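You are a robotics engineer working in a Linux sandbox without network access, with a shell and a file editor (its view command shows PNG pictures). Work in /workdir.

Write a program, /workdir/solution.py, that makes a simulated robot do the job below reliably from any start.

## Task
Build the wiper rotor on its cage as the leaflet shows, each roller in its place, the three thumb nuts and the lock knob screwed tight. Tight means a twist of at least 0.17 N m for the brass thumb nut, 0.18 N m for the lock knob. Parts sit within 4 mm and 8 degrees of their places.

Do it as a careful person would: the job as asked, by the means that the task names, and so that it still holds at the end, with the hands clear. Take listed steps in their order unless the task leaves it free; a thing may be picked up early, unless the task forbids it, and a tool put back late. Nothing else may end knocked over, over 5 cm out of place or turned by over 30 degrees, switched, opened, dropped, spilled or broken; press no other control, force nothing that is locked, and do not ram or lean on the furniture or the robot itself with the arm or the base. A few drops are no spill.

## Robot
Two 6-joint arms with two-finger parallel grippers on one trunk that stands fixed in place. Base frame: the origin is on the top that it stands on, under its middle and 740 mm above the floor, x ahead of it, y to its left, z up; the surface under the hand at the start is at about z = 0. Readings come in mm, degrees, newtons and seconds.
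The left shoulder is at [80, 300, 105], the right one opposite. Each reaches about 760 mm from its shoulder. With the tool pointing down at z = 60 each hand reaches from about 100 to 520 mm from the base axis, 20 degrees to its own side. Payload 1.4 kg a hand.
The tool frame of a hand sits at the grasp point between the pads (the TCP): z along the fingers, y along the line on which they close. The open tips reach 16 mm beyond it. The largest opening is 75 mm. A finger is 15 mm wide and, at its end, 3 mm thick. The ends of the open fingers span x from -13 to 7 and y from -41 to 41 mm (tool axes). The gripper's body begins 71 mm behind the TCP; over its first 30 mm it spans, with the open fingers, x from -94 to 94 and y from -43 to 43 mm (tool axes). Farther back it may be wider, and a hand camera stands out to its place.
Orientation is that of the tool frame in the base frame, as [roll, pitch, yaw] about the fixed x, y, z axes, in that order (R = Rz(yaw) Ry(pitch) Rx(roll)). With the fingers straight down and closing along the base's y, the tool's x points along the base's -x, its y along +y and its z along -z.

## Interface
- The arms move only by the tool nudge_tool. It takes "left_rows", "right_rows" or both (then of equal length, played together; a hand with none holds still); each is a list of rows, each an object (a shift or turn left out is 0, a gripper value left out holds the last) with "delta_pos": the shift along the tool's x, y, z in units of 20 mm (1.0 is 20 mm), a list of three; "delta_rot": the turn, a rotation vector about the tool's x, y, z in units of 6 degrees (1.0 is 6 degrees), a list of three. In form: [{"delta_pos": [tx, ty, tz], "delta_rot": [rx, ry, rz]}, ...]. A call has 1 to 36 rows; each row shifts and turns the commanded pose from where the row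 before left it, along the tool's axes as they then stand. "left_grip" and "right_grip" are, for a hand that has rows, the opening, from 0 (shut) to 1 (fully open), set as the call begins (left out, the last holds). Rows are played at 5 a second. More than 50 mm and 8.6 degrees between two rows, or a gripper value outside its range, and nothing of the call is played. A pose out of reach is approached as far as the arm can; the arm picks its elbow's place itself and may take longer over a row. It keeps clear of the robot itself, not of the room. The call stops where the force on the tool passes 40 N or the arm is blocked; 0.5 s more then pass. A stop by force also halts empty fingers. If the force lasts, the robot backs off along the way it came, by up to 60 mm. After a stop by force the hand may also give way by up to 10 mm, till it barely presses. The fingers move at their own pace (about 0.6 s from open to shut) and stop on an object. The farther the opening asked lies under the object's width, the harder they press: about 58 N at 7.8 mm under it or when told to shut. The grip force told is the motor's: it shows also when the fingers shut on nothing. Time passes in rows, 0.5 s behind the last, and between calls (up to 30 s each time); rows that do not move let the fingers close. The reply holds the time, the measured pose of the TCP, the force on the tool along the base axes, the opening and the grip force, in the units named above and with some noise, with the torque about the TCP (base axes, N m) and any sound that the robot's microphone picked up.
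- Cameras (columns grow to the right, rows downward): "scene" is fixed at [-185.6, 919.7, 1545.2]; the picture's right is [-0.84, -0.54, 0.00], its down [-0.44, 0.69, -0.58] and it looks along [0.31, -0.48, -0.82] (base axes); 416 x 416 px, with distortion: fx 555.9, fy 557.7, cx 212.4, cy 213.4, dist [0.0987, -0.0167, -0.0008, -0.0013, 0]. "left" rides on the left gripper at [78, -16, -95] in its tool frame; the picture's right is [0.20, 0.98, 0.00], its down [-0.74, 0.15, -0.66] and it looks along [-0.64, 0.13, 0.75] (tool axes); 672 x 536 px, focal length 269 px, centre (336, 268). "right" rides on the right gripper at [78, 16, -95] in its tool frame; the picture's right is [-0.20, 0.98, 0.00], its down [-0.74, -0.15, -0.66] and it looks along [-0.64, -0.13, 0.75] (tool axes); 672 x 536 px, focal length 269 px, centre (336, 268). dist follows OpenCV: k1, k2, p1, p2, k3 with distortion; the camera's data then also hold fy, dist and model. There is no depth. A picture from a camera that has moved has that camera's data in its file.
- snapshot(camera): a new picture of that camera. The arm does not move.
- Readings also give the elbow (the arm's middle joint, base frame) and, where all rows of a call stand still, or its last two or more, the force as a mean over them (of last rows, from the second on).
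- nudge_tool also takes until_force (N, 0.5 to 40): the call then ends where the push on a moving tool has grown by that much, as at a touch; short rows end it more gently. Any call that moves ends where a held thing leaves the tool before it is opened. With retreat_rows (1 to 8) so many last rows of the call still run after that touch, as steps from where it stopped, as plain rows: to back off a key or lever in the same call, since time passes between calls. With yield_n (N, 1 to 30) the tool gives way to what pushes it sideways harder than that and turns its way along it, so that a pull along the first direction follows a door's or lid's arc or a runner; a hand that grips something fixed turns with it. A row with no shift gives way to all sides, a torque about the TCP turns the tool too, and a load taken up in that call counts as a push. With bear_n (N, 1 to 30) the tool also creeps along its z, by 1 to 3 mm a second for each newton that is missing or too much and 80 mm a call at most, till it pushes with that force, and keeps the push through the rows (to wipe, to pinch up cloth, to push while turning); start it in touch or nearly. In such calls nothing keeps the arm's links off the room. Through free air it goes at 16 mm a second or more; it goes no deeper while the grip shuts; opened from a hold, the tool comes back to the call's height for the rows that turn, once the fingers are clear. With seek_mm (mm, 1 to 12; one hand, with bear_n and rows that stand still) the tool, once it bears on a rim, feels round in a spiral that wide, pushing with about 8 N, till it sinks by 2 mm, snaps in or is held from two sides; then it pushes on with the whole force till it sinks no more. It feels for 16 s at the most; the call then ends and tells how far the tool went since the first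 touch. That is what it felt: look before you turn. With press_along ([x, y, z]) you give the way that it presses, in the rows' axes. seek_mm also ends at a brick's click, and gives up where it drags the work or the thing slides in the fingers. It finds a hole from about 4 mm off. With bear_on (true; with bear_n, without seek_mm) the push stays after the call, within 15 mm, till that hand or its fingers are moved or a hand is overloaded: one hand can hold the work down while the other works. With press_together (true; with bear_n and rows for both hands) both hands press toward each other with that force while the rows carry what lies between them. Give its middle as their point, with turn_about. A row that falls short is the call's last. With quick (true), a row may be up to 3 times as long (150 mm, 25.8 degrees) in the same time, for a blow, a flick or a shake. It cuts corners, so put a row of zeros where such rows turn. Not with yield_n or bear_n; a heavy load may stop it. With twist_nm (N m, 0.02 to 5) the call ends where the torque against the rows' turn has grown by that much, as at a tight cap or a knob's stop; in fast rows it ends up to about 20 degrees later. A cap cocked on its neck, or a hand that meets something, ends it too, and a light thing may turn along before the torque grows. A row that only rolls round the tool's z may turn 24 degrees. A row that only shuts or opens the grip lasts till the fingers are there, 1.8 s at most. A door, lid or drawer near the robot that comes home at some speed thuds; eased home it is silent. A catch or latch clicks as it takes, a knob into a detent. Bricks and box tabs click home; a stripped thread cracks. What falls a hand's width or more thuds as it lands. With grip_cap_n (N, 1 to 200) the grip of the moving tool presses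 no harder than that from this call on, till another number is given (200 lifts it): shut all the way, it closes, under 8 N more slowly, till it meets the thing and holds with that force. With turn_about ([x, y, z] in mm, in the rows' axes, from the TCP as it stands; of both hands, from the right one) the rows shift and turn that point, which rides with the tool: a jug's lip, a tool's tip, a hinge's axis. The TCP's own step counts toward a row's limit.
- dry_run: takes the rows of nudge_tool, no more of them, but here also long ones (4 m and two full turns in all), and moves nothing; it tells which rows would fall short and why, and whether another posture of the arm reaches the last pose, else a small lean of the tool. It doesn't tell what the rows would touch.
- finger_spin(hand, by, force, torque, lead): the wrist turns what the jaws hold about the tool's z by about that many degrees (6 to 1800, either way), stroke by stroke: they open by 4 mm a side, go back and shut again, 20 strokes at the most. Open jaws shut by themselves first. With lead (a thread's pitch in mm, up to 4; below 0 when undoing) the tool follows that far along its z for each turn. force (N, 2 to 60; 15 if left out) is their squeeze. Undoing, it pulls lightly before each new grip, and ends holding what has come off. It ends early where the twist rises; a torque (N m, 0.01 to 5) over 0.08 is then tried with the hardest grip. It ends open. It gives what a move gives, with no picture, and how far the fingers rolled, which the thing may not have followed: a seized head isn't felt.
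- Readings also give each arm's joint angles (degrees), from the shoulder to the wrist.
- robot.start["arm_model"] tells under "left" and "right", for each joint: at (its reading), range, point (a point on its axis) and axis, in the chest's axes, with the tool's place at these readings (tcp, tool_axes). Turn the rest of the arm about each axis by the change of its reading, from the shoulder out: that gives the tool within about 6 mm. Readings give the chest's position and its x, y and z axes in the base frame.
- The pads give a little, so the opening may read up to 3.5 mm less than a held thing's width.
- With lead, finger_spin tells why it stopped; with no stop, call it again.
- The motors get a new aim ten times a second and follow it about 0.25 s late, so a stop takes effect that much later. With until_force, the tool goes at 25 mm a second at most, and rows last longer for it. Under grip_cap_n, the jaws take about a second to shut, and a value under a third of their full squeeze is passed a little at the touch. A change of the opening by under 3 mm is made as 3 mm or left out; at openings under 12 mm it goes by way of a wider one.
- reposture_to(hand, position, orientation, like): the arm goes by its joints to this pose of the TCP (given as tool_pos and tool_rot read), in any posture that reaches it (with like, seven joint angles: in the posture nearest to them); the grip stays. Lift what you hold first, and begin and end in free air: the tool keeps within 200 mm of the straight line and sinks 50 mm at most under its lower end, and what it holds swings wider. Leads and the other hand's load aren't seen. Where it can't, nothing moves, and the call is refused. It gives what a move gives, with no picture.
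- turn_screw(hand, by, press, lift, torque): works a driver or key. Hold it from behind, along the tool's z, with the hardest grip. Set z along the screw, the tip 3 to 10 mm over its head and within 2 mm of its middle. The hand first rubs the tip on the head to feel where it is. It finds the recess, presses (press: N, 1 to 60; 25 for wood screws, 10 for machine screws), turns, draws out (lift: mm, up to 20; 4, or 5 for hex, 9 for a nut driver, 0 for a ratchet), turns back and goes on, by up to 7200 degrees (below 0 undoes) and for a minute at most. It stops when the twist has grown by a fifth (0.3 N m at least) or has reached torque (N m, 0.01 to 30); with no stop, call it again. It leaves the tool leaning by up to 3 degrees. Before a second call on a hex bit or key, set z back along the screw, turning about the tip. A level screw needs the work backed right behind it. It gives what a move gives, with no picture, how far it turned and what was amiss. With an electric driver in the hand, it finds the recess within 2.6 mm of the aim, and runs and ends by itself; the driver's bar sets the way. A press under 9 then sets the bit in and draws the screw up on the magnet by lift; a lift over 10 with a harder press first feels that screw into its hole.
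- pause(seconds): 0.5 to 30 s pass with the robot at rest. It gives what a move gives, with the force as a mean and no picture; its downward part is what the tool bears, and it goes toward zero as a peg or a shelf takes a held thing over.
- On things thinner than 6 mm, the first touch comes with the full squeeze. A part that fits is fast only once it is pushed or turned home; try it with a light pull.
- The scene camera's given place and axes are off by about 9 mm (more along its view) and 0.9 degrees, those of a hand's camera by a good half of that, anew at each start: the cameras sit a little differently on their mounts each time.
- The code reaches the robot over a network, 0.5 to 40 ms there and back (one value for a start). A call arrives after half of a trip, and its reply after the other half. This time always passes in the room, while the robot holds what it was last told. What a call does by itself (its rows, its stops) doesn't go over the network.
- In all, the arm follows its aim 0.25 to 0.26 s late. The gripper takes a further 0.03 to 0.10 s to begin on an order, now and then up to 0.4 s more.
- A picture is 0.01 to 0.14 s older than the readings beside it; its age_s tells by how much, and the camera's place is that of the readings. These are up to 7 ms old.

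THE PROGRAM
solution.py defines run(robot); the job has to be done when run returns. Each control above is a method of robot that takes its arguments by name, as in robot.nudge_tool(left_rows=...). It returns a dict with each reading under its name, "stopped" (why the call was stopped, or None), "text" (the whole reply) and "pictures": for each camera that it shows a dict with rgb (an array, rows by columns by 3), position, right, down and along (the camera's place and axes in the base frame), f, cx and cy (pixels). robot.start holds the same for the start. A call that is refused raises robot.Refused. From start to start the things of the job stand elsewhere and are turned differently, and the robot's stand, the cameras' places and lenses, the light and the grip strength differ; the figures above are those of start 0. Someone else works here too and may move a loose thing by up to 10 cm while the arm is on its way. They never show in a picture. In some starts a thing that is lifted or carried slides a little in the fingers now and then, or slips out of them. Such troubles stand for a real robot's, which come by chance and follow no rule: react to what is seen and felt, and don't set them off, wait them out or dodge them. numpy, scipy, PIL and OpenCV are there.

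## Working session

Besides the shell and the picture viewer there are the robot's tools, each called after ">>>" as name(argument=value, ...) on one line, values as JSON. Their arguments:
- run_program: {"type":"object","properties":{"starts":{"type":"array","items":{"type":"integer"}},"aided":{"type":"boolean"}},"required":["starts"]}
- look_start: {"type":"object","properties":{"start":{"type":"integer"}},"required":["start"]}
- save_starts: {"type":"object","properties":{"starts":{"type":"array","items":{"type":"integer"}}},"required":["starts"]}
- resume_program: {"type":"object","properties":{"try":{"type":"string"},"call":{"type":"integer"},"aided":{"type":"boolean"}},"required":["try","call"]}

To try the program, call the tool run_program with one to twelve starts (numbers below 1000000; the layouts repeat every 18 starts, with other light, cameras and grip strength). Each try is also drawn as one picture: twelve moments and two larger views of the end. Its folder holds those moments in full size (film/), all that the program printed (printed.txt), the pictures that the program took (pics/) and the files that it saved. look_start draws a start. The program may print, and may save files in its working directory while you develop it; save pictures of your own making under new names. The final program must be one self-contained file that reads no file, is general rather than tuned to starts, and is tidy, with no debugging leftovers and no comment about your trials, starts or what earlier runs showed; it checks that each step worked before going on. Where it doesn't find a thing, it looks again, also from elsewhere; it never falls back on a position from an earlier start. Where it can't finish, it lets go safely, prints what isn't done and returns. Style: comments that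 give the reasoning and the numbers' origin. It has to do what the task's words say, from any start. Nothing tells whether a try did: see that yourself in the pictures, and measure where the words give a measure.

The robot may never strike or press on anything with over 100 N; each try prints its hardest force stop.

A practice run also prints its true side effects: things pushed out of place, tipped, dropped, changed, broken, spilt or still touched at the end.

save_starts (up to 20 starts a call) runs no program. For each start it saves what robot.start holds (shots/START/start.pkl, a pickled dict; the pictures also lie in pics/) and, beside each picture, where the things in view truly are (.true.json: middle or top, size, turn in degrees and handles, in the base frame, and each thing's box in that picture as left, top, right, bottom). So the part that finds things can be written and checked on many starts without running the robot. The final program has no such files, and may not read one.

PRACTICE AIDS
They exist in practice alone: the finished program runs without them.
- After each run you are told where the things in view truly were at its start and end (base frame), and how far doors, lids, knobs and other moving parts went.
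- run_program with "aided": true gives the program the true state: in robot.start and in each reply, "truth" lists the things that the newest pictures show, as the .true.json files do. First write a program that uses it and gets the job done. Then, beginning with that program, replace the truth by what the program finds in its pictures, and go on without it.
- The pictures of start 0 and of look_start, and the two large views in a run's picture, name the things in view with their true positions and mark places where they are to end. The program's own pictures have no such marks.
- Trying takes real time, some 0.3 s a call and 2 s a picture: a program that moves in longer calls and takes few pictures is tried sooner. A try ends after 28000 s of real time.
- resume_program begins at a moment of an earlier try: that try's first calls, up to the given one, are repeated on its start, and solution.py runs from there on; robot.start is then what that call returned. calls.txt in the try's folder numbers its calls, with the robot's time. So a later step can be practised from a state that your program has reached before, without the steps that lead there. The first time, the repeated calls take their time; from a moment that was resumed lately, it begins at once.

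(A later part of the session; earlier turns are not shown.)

>>> run_program(starts=[30,31,32,33,34,35], aided=true)

```text
start 30: the program ran to its end; ended at 1089 s after 333 calls; force stops 0; side effects: none; picture: runs/022_start30/film.png
truly, at the start (base frame, mm): long roller middle [298.0, 27.0, 21.0], turned -81.0 degrees; short roller middle [231.0, 289.0, 11.0], turned 9.0 degrees; medium roller middle [228.0, -124.0, 16.0], turned 66.0 degrees; short roller middle [209.0, 39.0, 11.0], turned -22.0 degrees; long roller middle [366.0, 59.0, 21.0], turned 159.0 degrees; medium roller middle [369.0, 171.0, 16.0], turned -7.0 degrees; guide ring middle [418.0, -328.0, 11.0], turned -73.0 degrees; medium roller middle [185.0, -119.0, 16.0], turned 64.0 degrees; long roller middle [302.0, 209.0, 21.0], turned 6.0 degrees; short roller middle [171.0, -47.0, 11.0], turned -137.0 degrees; medium roller middle [249.0, 141.0, 16.0], turned -64.0 degrees; short roller middle [325.0, 155.0, 11.0], turned 85.0 degrees; long roller middle [338.0, -23.0, 21.0], turned 89.0 degrees; drive spider middle [225.0, -209.0, 37.0], turned -3.0 degrees; spreader disc middle [-6.0, -211.0, 7.0], turned 120.0 degrees; hex coupling middle [418.0, -184.0, 10.0], turned -173.0 degrees
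truly, at the end (base frame, mm): long roller middle [298.0, 27.0, 21.0], turned -81.0 degrees; short roller middle [231.0, 289.0, 11.0], turned 9.0 degrees; short roller middle [209.0, 39.0, 11.0], turned -22.0 degrees; long roller middle [366.0, 59.0, 21.0], turned 159.0 degrees; medium roller middle [369.0, 171.0, 16.0], turned -7.0 degrees; guide ring middle [418.0, -328.0, 11.0], turned -73.0 degrees; long roller middle [302.0, 209.0, 21.0], turned 6.0 degrees; medium roller middle [249.0, 141.0, 16.0], turned -64.0 degrees; short roller middle [325.0, 155.0, 11.0], turned 85.0 degrees; long roller middle [338.0, -23.0, 21.0], turned 89.0 degrees; drive spider middle [320.0, -111.0, 193.0], turned 30.0 degrees; spreader disc middle [-6.0, -211.0, 7.0], turned 120.0 degrees; hex coupling middle [418.0, -184.0, 10.0], turned -173.0 degrees; brass thumb nut middle [305.0, -155.0, 169.0], turned 74.0 degrees; brass thumb nut middle [365.0, -120.0, 169.0], turned -127.0 degrees; brass thumb nut middle [305.0, -85.0, 169.0], turned -10.0 degrees
-----------------------------------------------------------------------------------------------------------------------------------------------------------------------------------------------------------------------------------------------------------------------------------------------------------------------------------------------------------------------------------------------------------------------------------------------------------------------------------------------------------------------------------------------------------------------------------------------------------------------------------------------------------------------------------------------------------------------------------------------------------------------------------------------------------------------------------------------------------------------------------------------------------------------------------------------------------------------------------------------------------------------------------------------------------------------------------------------------------------------------------------------------------------------------------------------------------------------------------------------------------------------------------------------------------------------------------------------------------------------------------------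----------------------------------------------------------------------------------------------------------------------------------------------------------------------------------------------------------------------------------------------------------------------------------------------------------------------
327:Trouble with the spreader disc on the shaft: the left arm would come too near the robot's body
328:Trouble with the spreader disc on the shaft: the left arm would come too near the robot's body
329:Trouble with the spreader disc on the shaft: the left arm would come too near the robot's body
330:Trouble with the spreader disc on the shaft: the left arm would come too near the robot's body
331:Trouble with the spreader disc on the shaft: the left arm would come too near the robot's body
332:Trouble with the spreader disc on the shaft: the left arm would come too near the robot's body
333:Trouble with the spreader disc on the shaft: the left arm would come too near the robot's body
333:Gave up: the spreader disc on the shaft could not be mounted.  Not done: the spreader disc on the shaft; the hex coupling on the s
t 962 wall 1798 cpu 259

start 31: the program ran to its end; ended at 1474 s after 494 calls; force stops 0; side effects: none; picture: runs/022_start31/film.png
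truly, at the start (base frame, mm): long roller middle [417.0, 98.0, 21.0], turned -59.0 degrees; short roller middle [163.0, -194.0, 11.0], turned 92.0 degrees; medium roller middle [272.0, 102.0, 16.0], turned 69.0 degrees; short roller middle [409.0, 248.0, 11.0], turned -108.0 degrees; long roller middle [532.0, -103.0, 21.0], turned 83.0 degrees; medium roller middle [244.0, -31.0, 16.0], turned 95.0 degrees; guide ring middle [477.0, -361.0, 11.0], turned -86.0 degrees; medium roller middle [351.0, -10.0, 16.0], turned -79.0 degrees; long roller middle [475.0, -40.0, 21.0], turned 169.0 degrees; short roller middle [413.0, -37.0, 11.0], turned -70.0 degrees; medium roller middle [535.0, -219.0, 16.0], turned -88.0 degrees; short roller middle [426.0, 51.0, 11.0], turned 142.0 degrees; long roller middle [487.0, -100.0, 21.0], turned 66.0 degrees; drive spider middle [589.0, -493.0, 37.0], turned -113.0 degrees; spreader disc middle [166.0, -332.0, 7.0], turned -162.0 degrees; hex coupling middle [244.0, -400.0, 10.0], turned 13.0 degrees
truly, at the end (base frame, mm): long roller middle [417.0, 98.0, 21.0], turned -59.0 degrees; short roller middle [163.0, -194.0, 11.0], turned 92.0 degrees; medium roller middle [272.0, 102.0, 16.0], turned 69.0 degrees; short roller middle [409.0, 248.0, 11.0], turned -108.0 degrees; long roller middle [532.0, -103.0, 21.0], turned 83.0 degrees; medium roller middle [244.0, -31.0, 16.0], turned 95.0 degrees; guide ring middle [477.0, -361.0, 11.0], turned -86.0 degrees; medium roller middle [351.0, -10.0, 16.0], turned -79.0 degrees; long roller middle [475.0, -40.0, 21.0], turned 169.0 degrees; short roller middle [413.0, -37.0, 11.0], turned -70.0 degrees; medium roller middle [535.0, -219.0, 16.0], turned -88.0 degrees;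 short roller middle [426.0, 51.0, 11.0], turned 142.0 degrees; long roller middle [487.0, -100.0, 21.0], turned 66.0 degrees; drive spider middle [384.0, -170.0, 193.0], turned -90.0 degrees; spreader disc middle [375.0, -170.0, 191.0], turned 15.0 degrees; hex coupling middle [374.0, -170.0, 207.0], turned 82.0 degrees
-----------------------------------------------------------------------------------------------------------------------------------------------------------------------------------------------------------------------------------------------------------------------------------------------------------------------------------------------------------------------------------------------------------------------------------------------------------------------------------------------------------------------------------------------------------------------------------------------------------------------------------------------------------------------------------------------------------------------------------------------------------------------------------------------------------------------------------------------------------------------------------------------------------------------------------------------------------------------------------------------------------------------------------------------------------------------------------------------------------------------------------------------------------------------------------------------------------------------------------------------------------------------------------------------------------------------------------------------------------------------------------------------------------------------------------------------------------------------------------------------------------------------------------------------------------------------------------------------------------------------------------------------------------------------------------------------------------------------------------------------------------------------
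344:Trouble with the spreader disc on the shaft: the right arm would come too near the robot's body
345:Trouble with the spreader disc on the shaft: the right arm would come too near the robot's body
351:Trouble with the spreader disc on the shaft: the fingers missed it
372:Trouble with the spreader disc on the shaft: the right arm would come too near the robot's body
373:Trouble with the spreader disc on the shaft: the right arm would come too near the robot's body
374:Trouble with the spreader disc on the shaft: the right arm would come too near the robot's body
375:Trouble with the spreader disc on the shaft: the right arm would come too near the robot's body
376:Trouble with the spreader disc on the shaft: the right arm would come too near the robot's body
t 1474 wall 2489 cpu 182

start 32: the program ran to its end; ended at 1698 s after 591 calls; force stops 0; side effects: none; picture: runs/022_start32/film.png
truly, at the start (base frame, mm): long roller middle [354.0, 431.0, 21.0], turned -59.0 degrees; short roller middle [459.0, 73.0, 11.0], turned -147.0 degrees; medium roller middle [477.0, 224.0, 16.0], turned -47.0 degrees; short roller middle [317.0, 268.0, 11.0], turned 117.0 degrees; long roller middle [215.0, 343.0, 21.0], turned -84.0 degrees; medium roller middle [528.0, -92.0, 16.0], turned 28.0 degrees; guide ring middle [405.0, -210.0, 16.0], turned -70.0 degrees; medium roller middle [342.0, 158.0, 16.0], turned -65.0 degrees; long roller middle [213.0, 162.0, 21.0], turned -81.0 degrees; short roller middle [460.0, 300.0, 11.0], turned 27.0 degrees; medium roller middle [399.0, 335.0, 16.0], turned 146.0 degrees; short roller middle [537.0, 43.0, 11.0], turned 90.0 degrees; long roller middle [492.0, -40.0, 21.0], turned -4.0 degrees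; drive spider middle [128.0, -23.0, 37.0], turned 131.0 degrees; spreader disc middle [360.0, -350.0, 7.0], turned -23.0 degrees; hex coupling middle [518.0, -304.0, 10.0], turned 44.0 degrees
truly, at the end (base frame, mm): long roller middle [354.0, 431.0, 21.0], turned -59.0 degrees; short roller middle [459.0, 73.0, 11.0], turned -147.0 degrees; medium roller middle [477.0, 224.0, 16.0], turned -47.0 degrees; short roller middle [317.0, 268.0, 11.0], turned 117.0 degrees; long roller middle [215.0, 343.0, 21.0], turned -84.0 degrees; medium roller middle [528.0, -92.0, 16.0], turned 28.0 degrees; guide ring middle [405.0, -210.0, 16.0], turned -70.0 degrees; medium roller middle [399.0, 335.0, 16.0], turned 146.0 degrees; short roller middle [537.0, 43.0, 11.0], turned 90.0 degrees; long roller middle [492.0, -40.0, 21.0], turned -4.0 degrees; drive spider middle [370.0, -29.0, 192.0], turned 150.0 degrees; spreader disc middle [375.0, -20.0, 191.0], turned 35.0 degrees; hex coupling middle [375.0, -20.0, 207.0], turned 84.0 degrees; brass thumb nut middle [355.0, -55.0, 169.0], turned -131.0 degrees; brass thumb nut middle [415.0, -20.0, 169.0], turned -96.0 degrees; brass thumb nut middle [355.0, 15.0, 169.0], turned 148.0 degrees
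---------------------------------------------------------------------------------------------------------------------------------------------------------------------------------------------------------------------------------------------------------------------------------------------------------------------------------------------------------------------------------------------------------------------------------------------------------------------------------------------------------------------------------------------------------------------------------------------------------------------------------------------------------------------------------------------------------------------------------------------------------------------------------------------------------------------------------------------------------------------------------------------------------------------------------------------------------------------------------------------------------------------------------------------------------------------------------------------------------------------------------------------------------------------------------------------------------------------------------------------------------------------------------------------------------------------------------------------------------------------------------------------------------------------------------------------------------------------------------------------------------------------------------------------------------------------------------------------------------------------------------------------------------------------------------------------------------------------------------------------------------------------------------------------------------------------------------------------------------------
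88:Trouble with the thumb nut on the green rod: the left arm was stopped: stopped in row 16 (left hand): the held thing left the tool
232:Trouble in screwing the thumb nut on the green rod: the fingers lost it
263:Trouble with the thumb nut on the red rod: the fingers missed it
270:Trouble with the thumb nut on the red rod: the right arm would come too near the robot's body
358:Trouble with the thumb nut on the yellow rod: the fingers missed it
399:Trouble with the thumb nut on the yellow rod: not to be found: thumb nut
399:Trouble with the thumb nut on the yellow rod: none is known to be on the table
518:Trouble with the lock knob on the shaft: it is no longer where it was
t 1698 wall 2845 cpu 248

start 33: the program ran to its end; ended at 1210 s after 415 calls; force stops 0; side effects: none; picture: runs/022_start33/film.png
truly, at the start (base frame, mm): long roller middle [31.0, 447.0, 21.0], turned 146.0 degrees; short roller middle [419.0, 360.0, 11.0], turned 76.0 degrees; medium roller middle [434.0, 484.0, 16.0], turned 127.0 degrees; short roller middle [413.0, 411.0, 11.0], turned -46.0 degrees; long roller middle [484.0, 617.0, 21.0], turned -26.0 degrees; medium roller middle [279.0, 325.0, 16.0], turned 167.0 degrees; guide ring middle [469.0, 54.0, 11.0], turned -72.0 degrees; medium roller middle [329.0, 537.0, 16.0], turned 11.0 degrees; long roller middle [278.0, 274.0, 21.0], turned 57.0 degrees; short roller middle [424.0, 623.0, 11.0], turned -165.0 degrees; medium roller middle [272.0, 624.0, 16.0], turned 45.0 degrees; short roller middle [357.0, 387.0, 11.0], turned 94.0 degrees; long roller middle [289.0, 379.0, 21.0], turned 60.0 degrees; drive spider middle [369.0, -133.0, 37.0], turned 45.0 degrees; hex coupling middle [187.0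, 250.0, 10.0], turned 26.0 degrees; brass thumb nut middle [118.0, 64.0, 7.0], turned -57.0 degrees
truly, at the end (base frame, mm): long roller middle [31.0, 447.0, 21.0], turned 146.0 degrees; short roller middle [419.0, 360.0, 11.0], turned 76.0 degrees; medium roller middle [434.0, 484.0, 16.0], turned 127.0 degrees; short roller middle [413.0, 411.0, 11.0], turned -46.0 degrees; long roller middle [484.0, 617.0, 21.0], turned -26.0 degrees; medium roller middle [279.0, 325.0, 16.0], turned 167.0 degrees; guide ring middle [469.0, 54.0, 11.0], turned -72.0 degrees; medium roller middle [329.0, 537.0, 16.0], turned 11.0 degrees; long roller middle [278.0, 274.0, 21.0], turned 57.0 degrees; short roller middle [424.0, 623.0, 11.0], turned -165.0 degrees; medium roller middle [272.0, 624.0, 16.0], turned 45.0 degrees; short roller middle [357.0, 387.0, 11.0], turned 94.0 degrees; long roller middle [289.0, 379.0, 21.0], turned 60.0 degrees; drive spider middle [370.0, 238.0, 193.0], turned 30.0 degrees; spreader disc middle [375.0, 230.0, 191.0], turned 159.0 degrees; hex coupling middle [375.0, 229.0, 207.0], turned -37.0 degrees
----------------------------------------------------------------------------------------------------------------------------------------------------------------------------------------------------------------------------------------------------------------------------------------------------------------------------------------------------------------------------------------------------------------------------------------------------------------------------------------------------------------------------------------------------------------------------------------------------------------------------------------------------------------------------------------------------------------------------------------------------------------------------------------------------------------------------------------------------------------------------------------------------------------------------------------------------------------------------------------------------------------------------------------------------------------------------------------------------------------------------------------------------------------------------------------------------------------------------------------------------------------------------------------------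----------------------------------------------------------------------------------------------------------------------------------------------------------------------------------------------------------------------------------------------------------------------------------------------------------------------------------------------------------------------------------------------------------------------------------------------------------------------------------------------------------------------------------------------------------------------------------------------------------------------------------------------------------------------------------------------------------------------------------------------------------------------------------------------------------------------------------------------------------------------------------------------------------------------------------------------------------------------------------------------------------------------------------------------------------------------------------------------------------------------------------------------------------------------------
345:Trouble with the lock knob on the shaft: seen from close by, it is out of reach in this way
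t 1210 wall 1962 cpu 106

start 34: the program ran to its end; ended at 1615 s after 521 calls; force stops 0; side effects: none; picture: runs/022_start34/film.png
truly, at the start (base frame, mm): long roller middle [257.0, 318.0, 21.0], turned -9.0 degrees; short roller middle [228.0, -183.0, 11.0], turned -71.0 degrees; medium roller middle [130.0, 241.0, 16.0], turned -142.0 degrees; short roller middle [161.0, 148.0, 11.0], turned 116.0 degrees; long roller middle [233.0, -134.0, 21.0], turned -126.0 degrees; medium roller middle [436.0, -1.0, 16.0], turned -26.0 degrees; guide ring middle [371.0, -247.0, 16.0], turned -71.0 degrees; medium roller middle [326.0, 131.0, 16.0], turned 74.0 degrees; long roller middle [277.0, 183.0, 21.0], turned -77.0 degrees; short roller middle [202.0, 157.0, 11.0], turned 95.0 degrees; medium roller middle [430.0, -47.0, 16.0], turned -140.0 degrees; short roller middle [209.0, 25.0, 11.0], turned 123.0 degrees; long roller middle [389.0, 54.0, 21.0], turned -25.0 degrees; drive spider middle [530.0, -325.0, 37.0], turned 25.0 degrees; spreader disc middle [136.0, -442.0, 7.0], turned 53.0 degrees; hex coupling middle [216.0, -73.0, 10.0], turned 176.0 degrees
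truly, at the end (base frame, mm): long roller middle [257.0, 318.0, 21.0], turned -9.0 degrees; short roller middle [228.0, -183.0, 11.0], turned -71.0 degrees; medium roller middle [130.0, 241.0, 16.0], turned -142.0 degrees; short roller middle [161.0, 148.0, 11.0], turned 116.0 degrees; long roller middle [233.0, -134.0, 21.0], turned -126.0 degrees; guide ring middle [371.0, -247.0, 16.0], turned -71.0 degrees; medium roller middle [326.0, 131.0, 16.0], turned 74.0 degrees; long roller middle [277.0, 183.0, 21.0], turned -77.0 degrees; short roller middle [202.0, 157.0, 11.0], turned 95.0 degrees; medium roller middle [430.0, -47.0, 16.0], turned -140.0 degrees; short roller middle [209.0, 25.0, 11.0], turned 123.0 degrees; long roller middle [389.0, 54.0, 21.0], turned -25.0 degrees; drive spider middle [320.0, -61.0, 193.0], turned 30.0 degrees; spreader disc middle [325.0, -69.0, 191.0], turned 156.0 degrees; hex coupling middle [325.0, -69.0, 207.0], turned -156.0 degrees; brass thumb nut middle [305.0, -105.0, 169.0], turned 81.0 degrees
---------------------------------------------------------------------------------------------------------------------------------------------------------------------------------------------------------------------------------------------------------------------------------------------------------------------------------------------------------------------------------------------------------------------------------------------------------------------------------------------------------------------------------------------------------------------------------------------------------------------------------------------------------------------------------------------------------------------------------------------------------------------------------------------------------------------------------------------------------------------------------------------------------------------------------------------------------------------------------------------------------------------------------------------------------------------------------------------------------------------------------------------------------------------------------------------------------------------------------------------------------------------------------------------------------------------------------------------------------------------------------------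----------------------------------------------------------------------------------------------------------------------------------------------------------------------------------------------------------------------------------------------------------------------------------------------------------------------------------------------------------------------------------------------------------------------------------------------------------------------------------------------------------------------------------------------------------------------------------------------
323:Trouble with the spreader disc on the shaft: the right arm was stopped: stopped in row 6 (right hand): the held thing left the too
330:the spreader disc on the shaft has hung up 13 mm too high
332:Trouble with the spreader disc on the shaft: it is no longer where it was
375:SOUND thud
375:Trouble with the spreader disc on the shaft: the right arm was stopped: stopped in row 15 (right hand): the held thing left the to
382:the spreader disc on the shaft has hung up 40 mm too high
384:Trouble with the spreader disc on the shaft: it is no longer where it was
t 1615 wall 2709 cpu 268

start 35: the program ran to its end; ended at 1670 s after 586 calls; force stops 0; side effects: none; picture: runs/022_start35/film.png
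truly, at the start (base frame, mm): long roller middle [480.0, 117.0, 21.0], turned 116.0 degrees; short roller middle [286.0, 47.0, 11.0], turned 111.0 degrees; medium roller middle [515.0, -188.0, 16.0], turned 10.0 degrees; short roller middle [351.0, -114.0, 11.0], turned 21.0 degrees; long roller middle [161.0, -109.0, 21.0], turned 151.0 degrees; medium roller middle [403.0, -114.0, 16.0], turned 98.0 degrees; guide ring middle [535.0, -373.0, 4.0], turned -77.0 degrees; medium roller middle [256.0, 105.0, 16.0], turned 32.0 degrees; long roller middle [354.0, 15.0, 21.0], turned 33.0 degrees; short roller middle [371.0, 130.0, 11.0], turned 154.0 degrees; medium roller middle [93.0, -76.0, 16.0], turned -145.0 degrees; short roller middle [450.0, -175.0, 11.0], turned 45.0 degrees; long roller middle [464.0, -256.0, 21.0], turned -58.0 degrees; drive spider middle [555.0, -508.0, 37.0], turned 84.0 degrees; spreader disc middle [112.0, -451.0, 7.0], turned 104.0 degrees; hex coupling middle [300.0, -141.0, 10.0], turned 1.0 degrees
truly, at the end (base frame, mm): long roller middle [480.0, 117.0, 21.0], turned 116.0 degrees; short roller middle [286.0, 47.0, 11.0], turned 111.0 degrees; medium roller middle [515.0, -188.0, 16.0], turned 10.0 degrees; short roller middle [351.0, -114.0, 11.0], turned 21.0 degrees; long roller middle [161.0, -109.0, 21.0], turned 151.0 degrees; medium roller middle [403.0, -114.0, 16.0], turned 98.0 degrees; guide ring middle [535.0, -373.0, 4.0], turned -77.0 degrees; medium roller middle [256.0, 105.0, 16.0], turned 32.0 degrees; long roller middle [354.0, 15.0, 21.0], turned 33.0 degrees; short roller middle [371.0, 130.0, 11.0], turned 154.0 degrees; medium roller middle [93.0, -76.0, 16.0], turned -145.0 degrees; short roller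 middle [450.0, -175.0, 11.0], turned 45.0 degrees; long roller middle [464.0, -256.0, 21.0], turned -58.0 degrees; drive spider middle [371.0, -278.0, 193.0], turned 150.0 degrees; spreader disc middle [376.0, -270.0, 191.0], turned -143.0 degrees; hex coupling middle [376.0, -270.0, 207.0], turned -36.0 degrees
--------------------------------------------------------------------------------------------------------------------------------------------------------------------------------------------------------------------------------------------------------------------------------------------------------------------------------------------------------------------------------------------------------------------------------------------------------------------------------------------------------------------------------------------------------------------------------------------------------------------------------------------------------------------------------------------------------------------------------------------------------------------------------------------------------------------------------------------------------------------------------------------------------------------------------------------------------------------------------------------------------------------------------------------------------------------------------------------------------------------------------------------------------------------------------------------------------------------------------------------------------------------------------------------------------------------------------------------------------------------------------------------------------------------------------------------------------------------------------------------------------------------------------------------------------------------------------------------------------------------------------------------------------------------------------------------------------------------------------------------------------
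373:Trouble with the thumb nut on the yellow rod: the right arm would come too near the robot's body
374:Trouble with the thumb nut on the yellow rod: the right arm would come too near the robot's body
375:Trouble with the thumb nut on the yellow rod: the right arm would come too near the robot's body
376:Trouble with the thumb nut on the yellow rod: the right arm would come too near the robot's body
377:Trouble with the thumb nut on the yellow rod: the right arm would come too near the robot's body
378:Trouble with the thumb nut on the yellow rod: the right arm would come too near the robot's body
384:Trouble with the thumb nut on the yellow rod: it is no longer where it was
391:Trouble with the thumb nut on the yellow rod: the right arm would come too near the robot's body
t 1670 wall 2897 cpu 186
```

```bash
cd /workdir; cat runs/022_start33/printed.txt | grep -v '^-----' | cut -c1-210 | head -120
```

```text
[60 144s] MARK the drive spider on the rods
[60 144s] way left 3.8 30.0 0.0 [ 370.98 -134.24    0.94] None
[62 166s] pick fit drive spider 0.81 0.99 [-0.88 -1.13  0.9   0.   -0.    0.35]
[65 173s] shut 17.0 [-0.41  0.83  0.74] [ 0.21 -0.07  0.34] None
[68 183s] gauge 0.8 0.8 [-0.02  0.44  0.13 -0.2  -0.17 -0.09] [0.16 0.33 0.37 0.09 0.14 0.15]
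[70 187s] lower -12.0 [ -0.01   0.47 -11.68   0.09  -0.27   0.18] [-0.4 -0.2 -2.3]
[71 188s] lowest 1.29 0.0 [1.  0.1 1.6]
[75 194s] seen 0.79 0.5
[75 194s] MARK the thumb nut on the green rod
[75 194s] way left -1.91 30.0 0.0 [485.47 237.72  -0.51] None
[77 205s] pick fit thumb nut 0.81 0.7 [-0.74 -3.02  0.47  0.    0.    0.  ]
[80 211s] shut 20.4 [-0.28 -1.32  1.57] [0.36 0.35 0.73] None
[84 224s] gauge 0.83 0.83 [-0.54  0.06  0.76 -0.43 -1.16 -0.01] [ 0.69  0.59 -0.29 -0.18  0.03 -0.15]
[86 228s] lower -10.5 [ 1.91  0.29 -6.99  0.19 -0.76  0.08] [-1.1  1.3  0.6]
[87 228s] gauge 0.68 0.68 [-0.3  -0.07  0.2  -0.32 -0.67 -0.01] [ 0.66  0.2  -0.13 -0.13 -0.06  0.03]
[87 228s] on the stud [ 2.33  0.35 -1.35 -0.26 -1.49  0.1 ]
[91 234s] seen 0.47 -1.24
[93 245s] seen 0.81 -0.78
[93 245s] stroke left -40 40 16.0
[97 262s] stroke 80 80 167.5 gap 20.8 tz 0.08 None
[149 422s] stroke 63 2141 162.8 gap 20.2 tz -0.04 stopped in row 11 (left hand): the torque grew by the amount asked; th
[151 427s] test 0.34 -3.79 20.4
[156 442s] seen 0.43 -6.62
[158 453s] seen 0.92 -6.85
[158 453s] MARK the thumb nut on the red rod
[158 453s] way left 2.41 30.0 0.0 [109.42  63.74   0.33] None
[161 466s] pick fit thumb nut 0.96 1.0 [ 0.42 -0.59 -0.03  0.    0.    0.  ]
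[164 471s] shut 20.4 [-0.12  0.78  1.35] [ 0.32 -0.03  0.17] None
[167 484s] gauge 0.95 0.95 [-1.09  0.77  0.89 -0.12 -0.83  0.  ] [ 0.53  0.02 -0.71 -0.03 -0.06  0.03]
[170 489s] lower -10.5 [-0.01 -0.24 -6.55  0.13 -0.73  0.18] [1.  1.1 2.5]
[171 489s] gauge 0.92 0.92 [-0.12 -0.12  0.4  -0.24 -0.21 -0.01] [ 0.63  0.23 -0.57 -0.02 -0.13  0.12]
[171 489s] on the stud [ 0.71  0.08 -0.98 -0.14 -1.07  0.3 ]
[175 495s] seen 0.8 -0.83
[175 495s] stroke left -80 44 42.0
[179 510s] stroke 124 124 167.33 gap 20.8 tz 0.07 None
[213 650s] stroke 57 2163 162.8 gap 20.2 tz -0.06 stopped in row 10 (left hand): the torque grew by the amount asked; th
[215 655s] test 0.24 -5.25 20.4
[217 659s] stroke 6 2173 162.8 gap 20.2 tz -0.11 stopped in row 5 (left hand): the torque grew by the amount asked; the
[219 666s] test 0.28 -4.75 20.2
[223 671s] seen 0.84 -6.8
[223 671s] MARK the thumb nut on the yellow rod
[223 671s] way left 3.07 30.0 0.0 [143.37  17.52   0.56] None
[225 678s] pick fit thumb nut 0.93 1.0 [-0.08 -0.33 -0.19  0.    0.    0.  ]
[228 683s] shut 20.4 [-0.81  1.17  0.5 ] [ 0.13 -0.38  1.07] None
[231 691s] gauge 0.8 0.8 [-1.14  0.26  0.92  0.44  1.22 -0.  ] [ 0.81  0.42 -0.43 -0.14  0.02  0.06]
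[233 695s] lower -10.5 [ 0.16 -0.02 -6.23 -0.05 -0.38  0.01] [ 0.5 -0.4  3.5]
[234 695s] gauge 0.8 0.8 [-0.47 -0.17  0.29  0.96  0.85 -0.  ] [ 0.63  0.2  -0.61 -0.12 -0.14  0.12]
[234 695s] on the stud [ 0.49  0.14 -0.75  0.79  0.33  0.13]
[238 701s] seen 0.82 -0.59
[238 701s] stroke left -44 52 42.0
[242 715s] stroke 96 96 167.64 gap 20.4 tz 0.01 None
[286 866s] stroke 50 2154 162.8 gap 20.2 tz -0.04 stopped in row 9 (left hand): the torque grew by the amount asked; the
[288 872s] test 0.14 -5.38 20.2
[290 876s] stroke 3 2164 162.8 gap 20.2 tz -0.12 stopped in row 4 (left hand): the torque grew by the amount asked; the
[292 882s] test 0.17 -5.23 20.6
[294 886s] stroke 3 2174 162.8 gap 20.4 tz -0.21 stopped in row 4 (left hand): the torque grew by the amount asked; the
[296 892s] test 0.19 -4.7 20.8
[300 897s] seen 0.89 -6.59
[300 897s] MARK the spreader disc on the shaft
[300 897s] way left 3.42 30.0 0.0 [238.76 128.65   1.24] None
[302 904s] pick fit spreader disc 0.84 0.9 [-0.39  0.57 -0.23  0.    0.    0.  ]
[305 909s] shut 22.9 [-0.63  0.57 -0.81] [-0.06  0.18  1.06] None
[308 918s] gauge 0.84 0.84 [-0.43  0.21  0.8  -0.18  0.55  0.01] [ 0.33  0.65 -0.19 -0.13  0.11  0.07]
[311 924s] lower -12.0 [  0.17   0.05 -12.14   0.14  -0.02   0.08] [ 2.1  0.7 -0.4]
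[312 926s] lower -12.0 [ -0.16   0.65 -11.8    0.14  -0.02   0.18] [1.3 0.  2.1]
[313 927s] lower -12.0 [ -0.09   0.03 -11.77   0.22  -0.03   0.03] [0.7 0.2 0.5]
[314 928s] lowest 0.47 0.0 [1.  0.6 1.7]
[318 934s] seen 0.86 0.83
[318 934s] MARK the hex coupling on the shaft
[318 934s] way left 1.88 30.0 0.0 [174.04 251.92   0.83] None
[322 940s] pick fit hex coupling 0.99 1.0 [ 0.01  0.39 -0.17  0.   -0.    8.63]
[325 946s] shut 23.7 [-0.18 -0.24 -0.08] [0.26 0.13 0.17] None
[328 955s] gauge 0.95 0.95 [-2.24  0.24  1.06 -0.24 -1.53 -0.19] [ 0.13  0.43  0.13 -0.1   0.02  0.08]
[330 959s] lower -12.0 [ -0.27  -0.26 -11.53   0.03  -0.     0.2 ] [ 0.5 -0.6  0.4]
[331 960s] lower -12.0 [  0.39   0.32 -10.91   0.2   -0.2    0.29] [ 2.2 -0.4  1.2]
[332 961s] lowest 0.18 0.0 [0.7 0.4 3. ]
[336 966s] seen 0.83 0.0
[336 966s] MARK the lock knob on the shaft
[336 966s] way left 1.14 30.0 0.0 [90.19  6.21  0.46] None
[340 975s] pick fit lock knob 0.7 1.0 [-0.55 -0.62  0.05  0.    0.    0.  ]
!![345 977s] Trouble with the lock knob on the shaft: seen from close by, it is out of reach in this way
[345 977s] way left -0.01 30.0 0.0 [89.65  5.59  0.52] None
[347 984s] pick fit lock knob 0.71 0.99 [-1.33  1.88  0.12  0.   -0.   -0.  ]
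[350 990s] shut 27.9 [0.18 0.21 0.65] [ 0.13 -0.02  1.35] None
[353 1003s] gauge 0.84 0.84 [-0.28  0.25 -0.01 -0.45  0.43  0.  ] [ 0.06  0.26  0.12 -0.04  0.03 -0.  ]
[355 1007s] lower -10.5 [ 1.25 -0.89 -4.76 -0.22 -1.3  -0.1 ] [0.3 0.5 2.5]
[356 1007s] gauge 0.79 0.79 [-0.11 -0.17 -0.1   0.45  1.42  0.01] [ 0.34  0.45  0.05 -0.14 -0.02  0.06]
[356 1007s] on the stud [ 1.51 -0.61  0.75  0.09  0.09 -0.03]
[360 1012s] seen 0.73 1.16
[360 1012s] stroke left -72 48 42.0
[364 1026s] stroke 120 120 223.33 gap 28.1 tz 0.02 None
[400 1174s] stroke 64 2232 218.6 gap 27.9 tz -0.04 stopped in row 11 (left hand): the torque grew by the amount asked; th
[402 1179s] test 0.12 -4.89 28.8
[404 1184s] stroke 3 2242 218.6 gap 28.8 tz -0.06 stopped in row 5 (left hand): the torque grew by the amount asked; the
[406 1190s] test 0.16 -5.32 27.9
[408 1194s] stroke 3 2252 218.6 gap 27.9 tz -0.06 stopped in row 4 (left hand): the torque grew by the amount asked; the
[410 1200s] test 0.18 -4.79 28.6
[414 1206s] seen 0.83 -4.98
345:Trouble with the lock knob on the shaft: seen from close by, it is out of reach in this way
t 1210 wall 1962 cpu 106
```

```bash
cd /workdir; for s in 30 31 32 34 35; do echo == $s; grep -v '^-----' runs/022_start$s/printed.txt | grep '^!!\|MARK\|test\|way\|stroke [lr]' | cut -c1-170 | awk '{k=$0; sub(/^[^]]*\]/,"",k); if(k==p){n++} else {if(n) print "   x" n; n=0; print}; p=k}' | grep -v "^.*way.*None$" ; done | cut -c1-150
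```

```text
== 30
[66 170s] MARK the drive spider on the rods
!![68 188s] Trouble with the drive spider on the rods: the right arm would come too near the robot's body
[83 222s] MARK the thumb nut on the green rod
[98 255s] stroke right -28 32 20.0
[174 460s] test 0.26 -4.07 20.9
[178 466s] MARK the thumb nut on the red rod
[194 501s] stroke left -120 8 55.0
[233 674s] test 0.15 -4.68 20.9
[237 684s] test 0.23 -4.75 20.5
[241 694s] test 0.26 -5.21 20.5
[245 701s] MARK the thumb nut on the yellow rod
!![248 714s] Trouble with the thumb nut on the yellow rod: it is no longer where it was
[270 775s] stroke right -40 100 42.0
[306 927s] test 0.12 -4.9 20.5
[310 938s] test 0.26 -4.27 20.2
[314 944s] MARK the spreader disc on the shaft
!![316 947s] Trouble with the spreader disc on the shaft: the right arm would come too near the robot's body
!![317 947s] Trouble with the spreader disc on the shaft: the right arm would come too near the robot's body
!![318 947s] Trouble with the spreader disc on the shaft: the right arm would come too near the robot's body
!![319 947s] Trouble with the spreader disc on the shaft: the right arm would come too near the robot's body
!![322 962s] Trouble with the spreader disc on the shaft: the left arm would come too near the robot's body
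!![323 962s] Trouble with the spreader disc on the shaft: the left arm would come too near the robot's body
!![324 962s] Trouble with the spreader disc on the shaft: the left arm would come too near the robot's body
!![325 962s] Trouble with the spreader disc on the shaft: the left arm would come too near the robot's body
[325 962s] way left -1.78 30.0 0.0 [  -0.9  -210.4     0.58] (array([190., 100.,   0.]), 0.00011459665254114654)
!![326 962s] Trouble with the spreader disc on the shaft: the left arm would come too near the robot's body
[326 962s] way left -2.71 30.0 0.0 [  -0.9  -210.4     0.58] (array([190., 100.,   0.]), 0.00011459665254114654)
!![327 962s] Trouble with the spreader disc on the shaft: the left arm would come too near the robot's body
[327 962s] way left -3.24 30.0 0.0 [  -0.9  -210.4     0.58] (array([190., 100.,   0.]), 0.00011459665254114654)
!![328 962s] Trouble with the spreader disc on the shaft: the left arm would come too near the robot's body
[328 962s] way left -3.84 40.0 0.0 [  -0.9  -210.4     0.58] (array([190., 100.,   0.]), 0.00011459347208369784)
!![329 962s] Trouble with the spreader disc on the shaft: the left arm would come too near the robot's body
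[329 962s] way left -3.87 40.0 0.0 [  -0.9  -210.4     0.58] (array([190., 100.,   0.]), 0.00011459347208369784)
!![330 962s] Trouble with the spreader disc on the shaft: the left arm would come too near the robot's body
[330 962s] way left -4.31 40.0 0.0 [  -0.9  -210.4     0.58] (array([190., 100.,   0.]), 0.00011459347208369784)
!![331 962s] Trouble with the spreader disc on the shaft: the left arm would come too near the robot's body
[331 962s] way left -7.98 40.0 0.0 [  -0.9  -210.4     0.58] (array([190., 100.,   0.]), 0.00011459347208369784)
!![332 962s] Trouble with the spreader disc on the shaft: the left arm would come too near the robot's body
[332 962s] way left -11.23 20.0 0.0 [  -0.9  -210.4     0.58] (array([190., 100.,   0.]), 0.00011459665254114654)
!![333 962s] Trouble with the spreader disc on the shaft: the left arm would come too near the robot's body
!![333 962s] Gave up: the spreader disc on the shaft could not be mounted.  Not done: the spreader disc on the shaft; the hex coupling on the shaft; t
== 31
[66 164s] MARK the drive spider on the rods
[81 209s] MARK the thumb nut on the green rod
[97 248s] stroke right -28 40 16.0
!![165 452s] Trouble in screwing the thumb nut on the green rod: the fingers lost it
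[168 464s] stroke right -28 40 16.0
[180 505s] test 0.31 -4.02 20.6
[185 520s] MARK the thumb nut on the red rod
[200 552s] stroke left -112 0 55.0
[245 730s] test 0.11 -5.1 20.3
[249 740s] test 0.02 -4.93 20.3
[253 750s] test 0.04 -5.21 20.3
[257 756s] MARK the thumb nut on the yellow rod
[257 756s] way right -6.7 10.0 0.0 [ 465.07 -149.12    0.16] (array([ 290., -540.,    0.]), 0.00011459347208369784)
[291 873s] stroke right -52 88 55.0
[327 1026s] test 0.15 -5.67 20.3
[331 1036s] test 0.01 -5.61 20.3
[335 1047s] test 0.01 -5.76 20.6
[339 1053s] MARK the spreader disc on the shaft
!![341 1056s] Trouble with the spreader disc on the shaft: the right arm would come too near the robot's body
!![342 1056s] Trouble with the spreader disc on the shaft: the right arm would come too near the robot's body
!![343 1056s] Trouble with the spreader disc on the shaft: the right arm would come too near the robot's body
!![344 1056s] Trouble with the spreader disc on the shaft: the right arm would come too near the robot's body
[344 1056s] way right 0.15 20.0 0.0 [ 164.95 -330.94    0.91] (array([ 270., -560.,    0.]), 0.00011459665254114654)
!![345 1056s] Trouble with the spreader disc on the shaft: the right arm would come too near the robot's body
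[345 1056s] way right -0.02 20.0 0.0 [ 164.95 -330.94    0.91] (array([ 270., -560.,    0.]), 0.00011459665254114654)
!![351 1075s] Trouble with the spreader disc on the shaft: the fingers missed it
!![372 1132s] Trouble with the spreader disc on the shaft: the right arm would come too near the robot's body
!![373 1132s] Trouble with the spreader disc on the shaft: the right arm would come too near the robot's body
[373 1132s] way right -0.21 10.0 0.0 [ 164.55 -333.21    0.2 ] (array([ 270., -560.,    0.]), 0.00011459347208369784)
!![374 1132s] Trouble with the spreader disc on the shaft: the right arm would come too near the robot's body
[374 1132s] way right -0.46 10.0 0.0 [ 164.55 -333.21    0.2 ] (array([ 270., -560.,    0.]), 0.00011459347208369784)
!![375 1132s] Trouble with the spreader disc on the shaft: the right arm would come too near the robot's body
[375 1132s] way right -0.87 0.0 0.0 [ 164.55 -333.21    0.2 ] (array([ 270., -560.,    0.]), 0.00011459665254114654)
!![376 1132s] Trouble with the spreader disc on the shaft: the right arm would come too near the robot's body
[376 1132s] way right -0.87 0.0 0.0 [ 164.55 -333.21    0.2 ] (array([ 270., -560.,    0.]), 0.00011459665254114654)
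[407 1210s] MARK the hex coupling on the shaft
[426 1251s] MARK the lock knob on the shaft
[441 1281s] stroke right -40 84 55.0
[481 1442s] test 0.13 -5.54 28.0
[485 1452s] test 0.16 -5.67 28.7
[489 1463s] test 0.17 -5.42 28.0
== 32
[66 175s] MARK the drive spider on the rods
[81 224s] MARK the thumb nut on the green rod
!![88 237s] SOUND thud
!![88 250s] Trouble with the thumb nut on the green rod: the left arm was stopped: stopped in row 16 (left hand): the held thing left the tool; the co
[118 330s] stroke left -108 -68 55.0
!![232 564s] Trouble in screwing the thumb nut on the green rod: the fingers lost it
[234 568s] stroke left -108 -68 55.0
[244 600s] test 0.22 -5.13 20.6
[248 609s] test 0.19 -5.22 20.6
[252 618s] test 0.2 -5.22 20.6
[256 624s] MARK the thumb nut on the red rod
!![263 639s] Trouble with the thumb nut on the red rod: the fingers missed it
!![270 657s] Trouble with the thumb nut on the red rod: the right arm would come too near the robot's body
[270 657s] way right -2.6 10.0 0.0 [ 143.19 -320.92    0.18] (array([ 290., -540.,    0.]), 0.00011459347208369784)
[302 737s] stroke left -116 24 42.0
[339 900s] test 0.19 -4.35 20.6
[343 911s] test 0.17 -4.72 20.3
[347 922s] test 0.31 -4.72 20.3
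[351 927s] MARK the thumb nut on the yellow rod
[351 927s] way left -15.55 45.0 90.0 [272.46 108.44  11.53] (array([189.14,  -0.52,   0.72]), 6.399935360800689)
!![358 943s] Trouble with the thumb nut on the yellow rod: the fingers missed it
!![399 1070s] Trouble with the thumb nut on the yellow rod: not to be found: thumb nut
!![399 1070s] Trouble with the thumb nut on the yellow rod: none is known to be on the table
[403 1090s] way right -4.84 45.0 90.0 [263.01 103.33  11.48] (array([ 290.7 , -539.28,    0.72]), 6.399930898101682)
[435 1192s] stroke right -28 108 42.0
[471 1351s] test 0.23 -5.32 20.3
[475 1361s] test 0.14 -5.38 20.3
[479 1372s] test 0.09 -5.35 20.3
[483 1378s] MARK the spreader disc on the shaft
[500 1411s] MARK the hex coupling on the shaft
[516 1443s] MARK the lock knob on the shaft
!![518 1450s] Trouble with the lock knob on the shaft: it is no longer where it was
[537 1489s] stroke left -108 16 55.0
[578 1665s] test 0.12 -5.3 28.0
[582 1675s] test 0.11 -4.94 28.7
[586 1686s] test 0.19 -4.93 28.0
== 34
[66 162s] MARK the drive spider on the rods
[81 209s] MARK the thumb nut on the green rod
[97 243s] stroke right -20 32 20.0
[185 476s] test 0.26 -4.26 20.2
[189 482s] MARK the thumb nut on the red rod
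[206 530s] stroke left -124 12 42.0
[242 687s] test 0.19 -4.95 20.2
[246 698s] test 0.2 -4.99 20.2
[250 709s] test 0.16 -5.06 20.2
[254 714s] MARK the thumb nut on the yellow rod
[270 759s] stroke right -32 112 42.0
[304 912s] test 0.23 -4.71 20.2
[308 923s] test 0.15 -4.97 20.2
[312 934s] test 0.28 -4.94 20.2
[316 939s] MARK the spreader disc on the shaft
!![323 956s] Trouble with the spreader disc on the shaft: the right arm was stopped: stopped in row 6 (right hand): the held thing left the tool; the 
!![330 978s] the spreader disc on the shaft has hung up 13 mm too high
[330 978s] way left -0.06 40.47 0.54 [319.81 -69.62 197.5 ] (array([250.,  80.,   0.]), 0.00011459347208369784)
!![332 1011s] Trouble with the spreader disc on the shaft: it is no longer where it was
!![375 1137s] SOUND thud
!![375 1144s] Trouble with the spreader disc on the shaft: the right arm was stopped: stopped in row 15 (right hand): the held thing left the tool; th
!![382 1164s] the spreader disc on the shaft has hung up 40 mm too high
[382 1164s] way left -2.51 40.25 0.69 [319.76 -69.81 224.72] (array([250.,  80.,   0.]), 0.00011459347208369784)
!![384 1196s] Trouble with the spreader disc on the shaft: it is no longer where it was
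[437 1345s] MARK the hex coupling on the shaft
[453 1388s] MARK the lock knob on the shaft
[468 1420s] stroke right -20 104 55.0
[508 1582s] test 0.13 -5.98 28.8
[512 1593s] test 0.17 -5.4 28.2
[516 1604s] test 0.12 -5.66 28.2
== 35
[80 202s] MARK the drive spider on the rods
[95 239s] MARK the thumb nut on the green rod
!![120 304s] Trouble with the thumb nut on the green rod: it sits badly in the hand
!![181 471s] Trouble with the thumb nut on the green rod: it would not go on
!![184 483s] Trouble with the thumb nut on the green rod: the right arm was stopped: right hand out of reach, approached as far as the arm can: row 1 
[201 535s] stroke right -40 40 16.0
!![260 715s] Trouble in screwing the thumb nut on the green rod: the fingers lost it
[265 737s] stroke right -40 40 16.0
[274 764s] test 0.25 -4.47 20.4
[281 789s] MARK the thumb nut on the red rod
!![283 791s] Trouble with the thumb nut on the red rod: the right arm would come too near the robot's body
[320 879s] stroke right -60 44 42.0
[366 1045s] test 0.25 -5.07 20.4
[370 1051s] MARK the thumb nut on the yellow rod
!![372 1053s] Trouble with the thumb nut on the yellow rod: the right arm would come too near the robot's body
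!![373 1053s] Trouble with the thumb nut on the yellow rod: the right arm would come too near the robot's body
!![374 1053s] Trouble with the thumb nut on the yellow rod: the right arm would come too near the robot's body
!![375 1053s] Trouble with the thumb nut on the yellow rod: the right arm would come too near the robot's body
!![376 1053s] Trouble with the thumb nut on the yellow rod: the right arm would come too near the robot's body
!![377 1053s] Trouble with the thumb nut on the yellow rod: the right arm would come too near the robot's body
!![378 1053s] Trouble with the thumb nut on the yellow rod: the right arm would come too near the robot's body
[378 1053s] way left -0.06 40.0 0.0 [ 161.32 -275.56    0.03] (array([190.,   0.,   0.]), 0.00011459347208369784)
!![384 1079s] Trouble with the thumb nut on the yellow rod: it is no longer where it was
!![391 1101s] Trouble with the thumb nut on the yellow rod: the right arm would come too near the robot's body
[391 1101s] way left -6.66 40.0 0.0 [ 158.46 -280.36    2.5 ] (array([190.,   0.,   0.]), 0.00011459347208369784)
[427 1192s] stroke right -44 72 42.0
[469 1353s] test 0.1 -4.98 20.4
[473 1363s] test 0.17 -5.28 20.4
[477 1373s] test 0.02 -5.58 20.4
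[481 1379s] MARK the spreader disc on the shaft
[498 1413s] MARK the hex coupling on the shaft
[515 1446s] MARK the lock knob on the shaft
[533 1477s] stroke right -56 68 55.0
[573 1638s] test 0.14 -5.81 28.9
[577 1649s] test 0.13 -5.38 28.1
[581 1660s] test 0.14 -5.34 28.5
```

```bash
cd /workdir; p(){ grep -v '^-----' runs/022_start$1/printed.txt | awk -v a=$2 -v b=$3 '{s=$0; sub(/^!*\[/,"",s); n=s+0; if(n>=a&&n<=b&&$0~/^!*\[/)print}' | cut -c1-${4:-175}; }; p 31 97 185; echo; p 32 110 252; echo; p 35 95 281
```

```text
[97 248s] seen 0.83 -1.05
[97 248s] stroke right -28 40 16.0
[101 268s] stroke 68 68 167.26 gap 20.3 tz 0.08 None
[103 274s] stroke 68 136 167.08 gap 20.6 tz 0.04 None
!![165 452s] Trouble in screwing the thumb nut on the green rod: the fingers lost it
[168 464s] seen 0.77 -6.01
[168 464s] stroke right -28 40 16.0
[172 484s] stroke 68 68 162.8 gap 20.6 tz 0.01 None
[174 490s] stroke 68 135 162.8 gap 20.6 tz 0.01 None
[178 500s] stroke 17 220 162.8 gap 20.3 tz -0.04 stopped in row 5 (right hand): the torque grew by the amount asked; th
[180 505s] test 0.31 -4.02 20.6
[185 520s] seen 0.74 -6.67
[185 520s] MARK the thumb nut on the red rod
[185 520s] way right 2.51 30.0 0.0 [ 301.43 -383.2     0.44] None

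[111 320s] gauge 0.93 0.93 [-0.19  0.88  0.62  0.02  0.64  0.  ] [ 0.47  0.37 -1.12 -0.23  0.04  0.07]
[113 324s] lower -10.5 [ 1.1   0.97 -5.85 -0.37 -0.66  0.26] [ 0.8 -0.7  1.3]
[114 324s] gauge 0.9 0.9 [-0.32 -0.68  0.46  1.54  0.21  0.03] [-0.01 -0.75 -1.18 -0.13  0.12  0.  ]
[114 324s] on the stud [ 0.68 -0.55 -0.92  1.04 -0.33  0.28]
[118 330s] seen 0.85 -0.81
[118 330s] stroke left -108 -68 55.0
[122 340s] stroke 39 39 167.58 gap 20.3 tz 0.02 None
[124 344s] stroke 39 79 167.47 gap 20.3 tz 0.06 None
[126 348s] stroke 40 119 167.36 gap 20.6 tz 0.01 None
!![232 564s] Trouble in screwing the thumb nut on the green rod: the fingers lost it
[234 568s] seen 0.97 -6.69
[234 568s] stroke left -108 -68 55.0
[238 586s] stroke 39 39 162.8 gap 20.6 tz 0.07 None
[240 592s] stroke 39 79 162.8 gap 20.6 tz 0.13 None
[242 595s] stroke 13 92 162.8 gap 20.3 tz -0.11 stopped in row 5 (left hand): the torque grew by the amount asked; the
[244 600s] test 0.22 -5.13 20.6
[246 604s] stroke 13 104 162.8 gap 20.3 tz -0.1 stopped in row 5 (left hand): the torque grew by the amount asked; the
[248 609s] test 0.19 -5.22 20.6
[250 612s] stroke 14 118 162.8 gap 20.3 tz -0.05 stopped in row 5 (left hand): the torque grew by the amount asked; the
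[252 618s] test 0.2 -5.22 20.6

[95 239s] seen 0.74 0.47
[95 239s] MARK the thumb nut on the green rod
[95 239s] way right 0.8 30.0 0.0 [ 352.84 -583.58   -0.21] None
[97 245s] pick fit thumb nut 0.8 1.0 [ 0.32 -0.61 -0.12  0.   -0.    0.  ]
[100 250s] shut 20.7 [0.51 0.13 1.79] [-0.2  -0.46  1.69] None
[103 259s] gauge 0.84 0.84 [-0.46 -0.07  0.95 -0.13 -1.4  -0.  ] [ 0.26 -0.13 -0.39 -0.05 -0.    0.04]
[105 262s] lower -10.5 [ 0.63 -0.37 -6.53 -0.11 -0.27 -0.16] [-0.5  0.4  3. ]
[106 262s] gauge 0.54 0.66 [ 3.14 -0.11  7.8   0.51 19.75 -0.11] [ 0.07 -0.42 -0.5  -0.08 -0.15  0.2 ]
[106 262s] on the stud [ 4.06 -0.6   6.56  0.33 19.33 -0.04]
[109 273s] gauge 0.33 0.62 [-3.14 -0.27  4.26 -0.9   4.67  0.05] [ 0.21 -0.46 -0.48 -0.02 -0.09  0.03]
[111 283s] gauge 0.7 0.7 [-1.59 -0.08  0.43 -1.15 -0.94 -0.03] [ 0.07 -0.52 -0.34 -0.06 -0.14  0.15]
[113 286s] lower -5.0 [10.75  2.01  7.23  0.72 -3.37 -0.02] [1.8 0.8 2.8]
[115 292s] lower -5.0 [11.03  2.26  5.83  0.76 -3.17 -0.34] [2.6 0.2 1.6]
[117 297s] lower -5.0 [10.91  4.06  5.32  0.88 -2.98 -0.28] [2.9 0.9 1.9]
[119 303s] lower -5.0 [ 8.95  6.05  4.3   1.14 -2.59  0.23] [2.  0.6 1.3]
!![120 304s] Trouble with the thumb nut on the green rod: it sits badly in the hand
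[123 318s] set down (np.float64(12.739673019702057), np.float64(29.436848389723078)) [ 0.  -5.7 12.5]
[127 327s] seen 0.05 0.42
[133 344s] way right 0.06 30.0 0.0 [188.76   0.76  -0.03] None
[135 352s] pick fit thumb nut 0.86 1.0 [ 1.71 -0.01  0.02  0.    0.    0.  ]
[138 358s] shut 20.7 [-0.89 -1.65 -1.1 ] [-0.23 -0.86  0.36] None
[142 379s] gauge 0.74 0.74 [-0.54 -0.19  1.41  0.62 -0.41  0.  ] [-0.14 -0.31 -0.41  0.01 -0.17  0.03]
[144 382s] lower -10.5 [ 1.03 -1.   -6.3  -0.03 -0.53 -0.15] [1.  0.2 2.2]
[145 382s] gauge 0.47 0.6 [ 0.83  0.08  5.03  1.95 23.24 -1.02] [-0.05 -0.27 -0.75  0.06 -0.22  0.1 ]
[145 382s] on the stud [ 2.07 -0.94  3.88  1.95 22.49 -1.09]
[148 393s] gauge 0.57 0.57 [ 0.15 -0.   -0.01  1.18 -0.74  0.03] [ 0.14 -0.08 -0.44 -0.16 -0.02  0.08]
[150 398s] lower -10.5 [ 1.11 -1.1  -0.32 -0.04 -1.46 -0.48] [-1.9  0.4  2.5]
[152 404s] lower -10.5 [ 1.08 -1.   -0.34  0.18 -1.33 -0.67] [-2.5  0.1  4.2]
[154 409s] lower -10.5 [ 1.11 -0.93 -0.42  0.12 -1.44 -0.75] [-3.2  0.4  5.5]
[156 415s] lower -10.5 [ 1.19 -1.18 -0.33  0.05 -1.35 -0.93] [-2.   0.2  4. ]
[159 419s] gauge 0.66 0.66 [ 0.27  0.    0.23  1.39  0.19 -0.  ] [ 0.03 -0.39 -0.61  0.08 -0.25  0.04]
[161 423s] lower -10.5 [ 1.26 -0.09 -0.09  0.13 -1.9  -0.46] [-2.5 -0.6  4.1]
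[163 428s] lower -10.5 [ 1.38 -1.06 -0.18 -0.22 -1.96 -0.53] [-2.2 -1.   3.3]
[165 434s] lower -10.5 [ 1.46 -0.93 -0.08 -0.37 -1.88 -0.69] [-2.8 -0.9  5.2]
[167 440s] lower -10.5 [ 1.36 -1.36 -0.12 -0.37 -2.28 -0.87] [-2.  -0.1  3.4]
[170 444s] gauge 0.57 0.74 [-5.56  0.58  7.4  -2.69 -2.35  0.1 ] [-0.03 -0.47 -0.46  0.07 -0.17  0.09]
[172 448s] gauge 0.66 0.66 [ 0.69 -0.03  0.28 -1.48 -0.18 -0.  ] [ 0.11 -0.44 -0.6   0.11 -0.22  0.06]
[174 452s] lower -10.5 [11.32  0.75  6.55  0.46 -4.37 -0.45] [-2.5 -0.1  5.3]
[176 458s] lower -10.5 [11.09  1.72  6.44  0.55 -4.07 -0.6 ] [0.1 0.3 4.4]
[178 464s] lower -10.5 [11.19  1.8   6.15  0.48 -4.07 -0.67] [-0.1  0.1  4.5]
[180 470s] lower -10.5 [11.19  1.9   6.25  0.42 -4.07 -0.65] [-0.1  0.5  5.9]
!![181 471s] Trouble with the thumb nut on the green rod: it would not go on
[183 482s] set down (np.float64(14.009794046463869), np.float64(28.932386109415148)) [-1.1 -2.3  6.3]
!![184 483s] Trouble with the thumb nut on the green rod: the right arm was stopped: right hand out of reach, approached as far as the arm can: row 1 (row 1: the arm can't tak
[184 483s] way right -0.27 30.0 0.0 [ 199.68 -418.1     0.29] None
[186 493s] pick fit thumb nut 0.88 1.0 [-0.29 -1.46 -0.04  0.    0.    0.  ]
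[189 498s] shut 20.7 [ 0.64 -0.25  0.73] [-0.98 -0.01  2.08] None
[192 512s] gauge 0.86 0.86 [-1.02 -0.1   0.51  0.19 -0.9   0.01] [-0.05  0.24 -0.75 -0.05 -0.17 -0.2 ]
[194 516s] lower -10.5 [-0.25 -0.13 -6.59 -0.12 -0.56 -0.09] [-0.6 -0.6  3.6]
[195 516s] gauge 0.61 0.61 [-0.35  0.08  0.34  0.61 -0.34  0.01] [-0.36 -0.1  -0.57 -0.12 -0.24  0.03]
[195 516s] on the stud [-0.7  -0.22 -0.84  0.38 -1.14 -0.05]
[199 523s] seen 0.39 -1.32
[201 535s] seen 0.81 -1.24
[201 535s] stroke right -40 40 16.0
[206 552s] stroke 80 80 167.04 gap 20.7 tz 0.01 None
!![260 715s] Trouble in screwing the thumb nut on the green rod: the fingers lost it
[263 727s] seen 0.4 -7.09
[265 737s] seen 0.85 -6.97
[265 737s] stroke right -40 40 16.0
[270 753s] stroke 79 79 162.8 gap 20.4 tz 0.07 None
[272 758s] stroke 15 94 162.8 gap 20.4 tz 0.0 stopped in row 5 (right hand): the torque grew by the amount asked; th
[274 764s] test 0.25 -4.47 20.4
[279 779s] seen 0.35 -6.79
[281 789s] seen 0.85 -6.92
[281 789s] MARK the thumb nut on the red rod
[281 789s] way right -0.16 30.0 0.0 [ 161.32 -275.56    0.03] None
```

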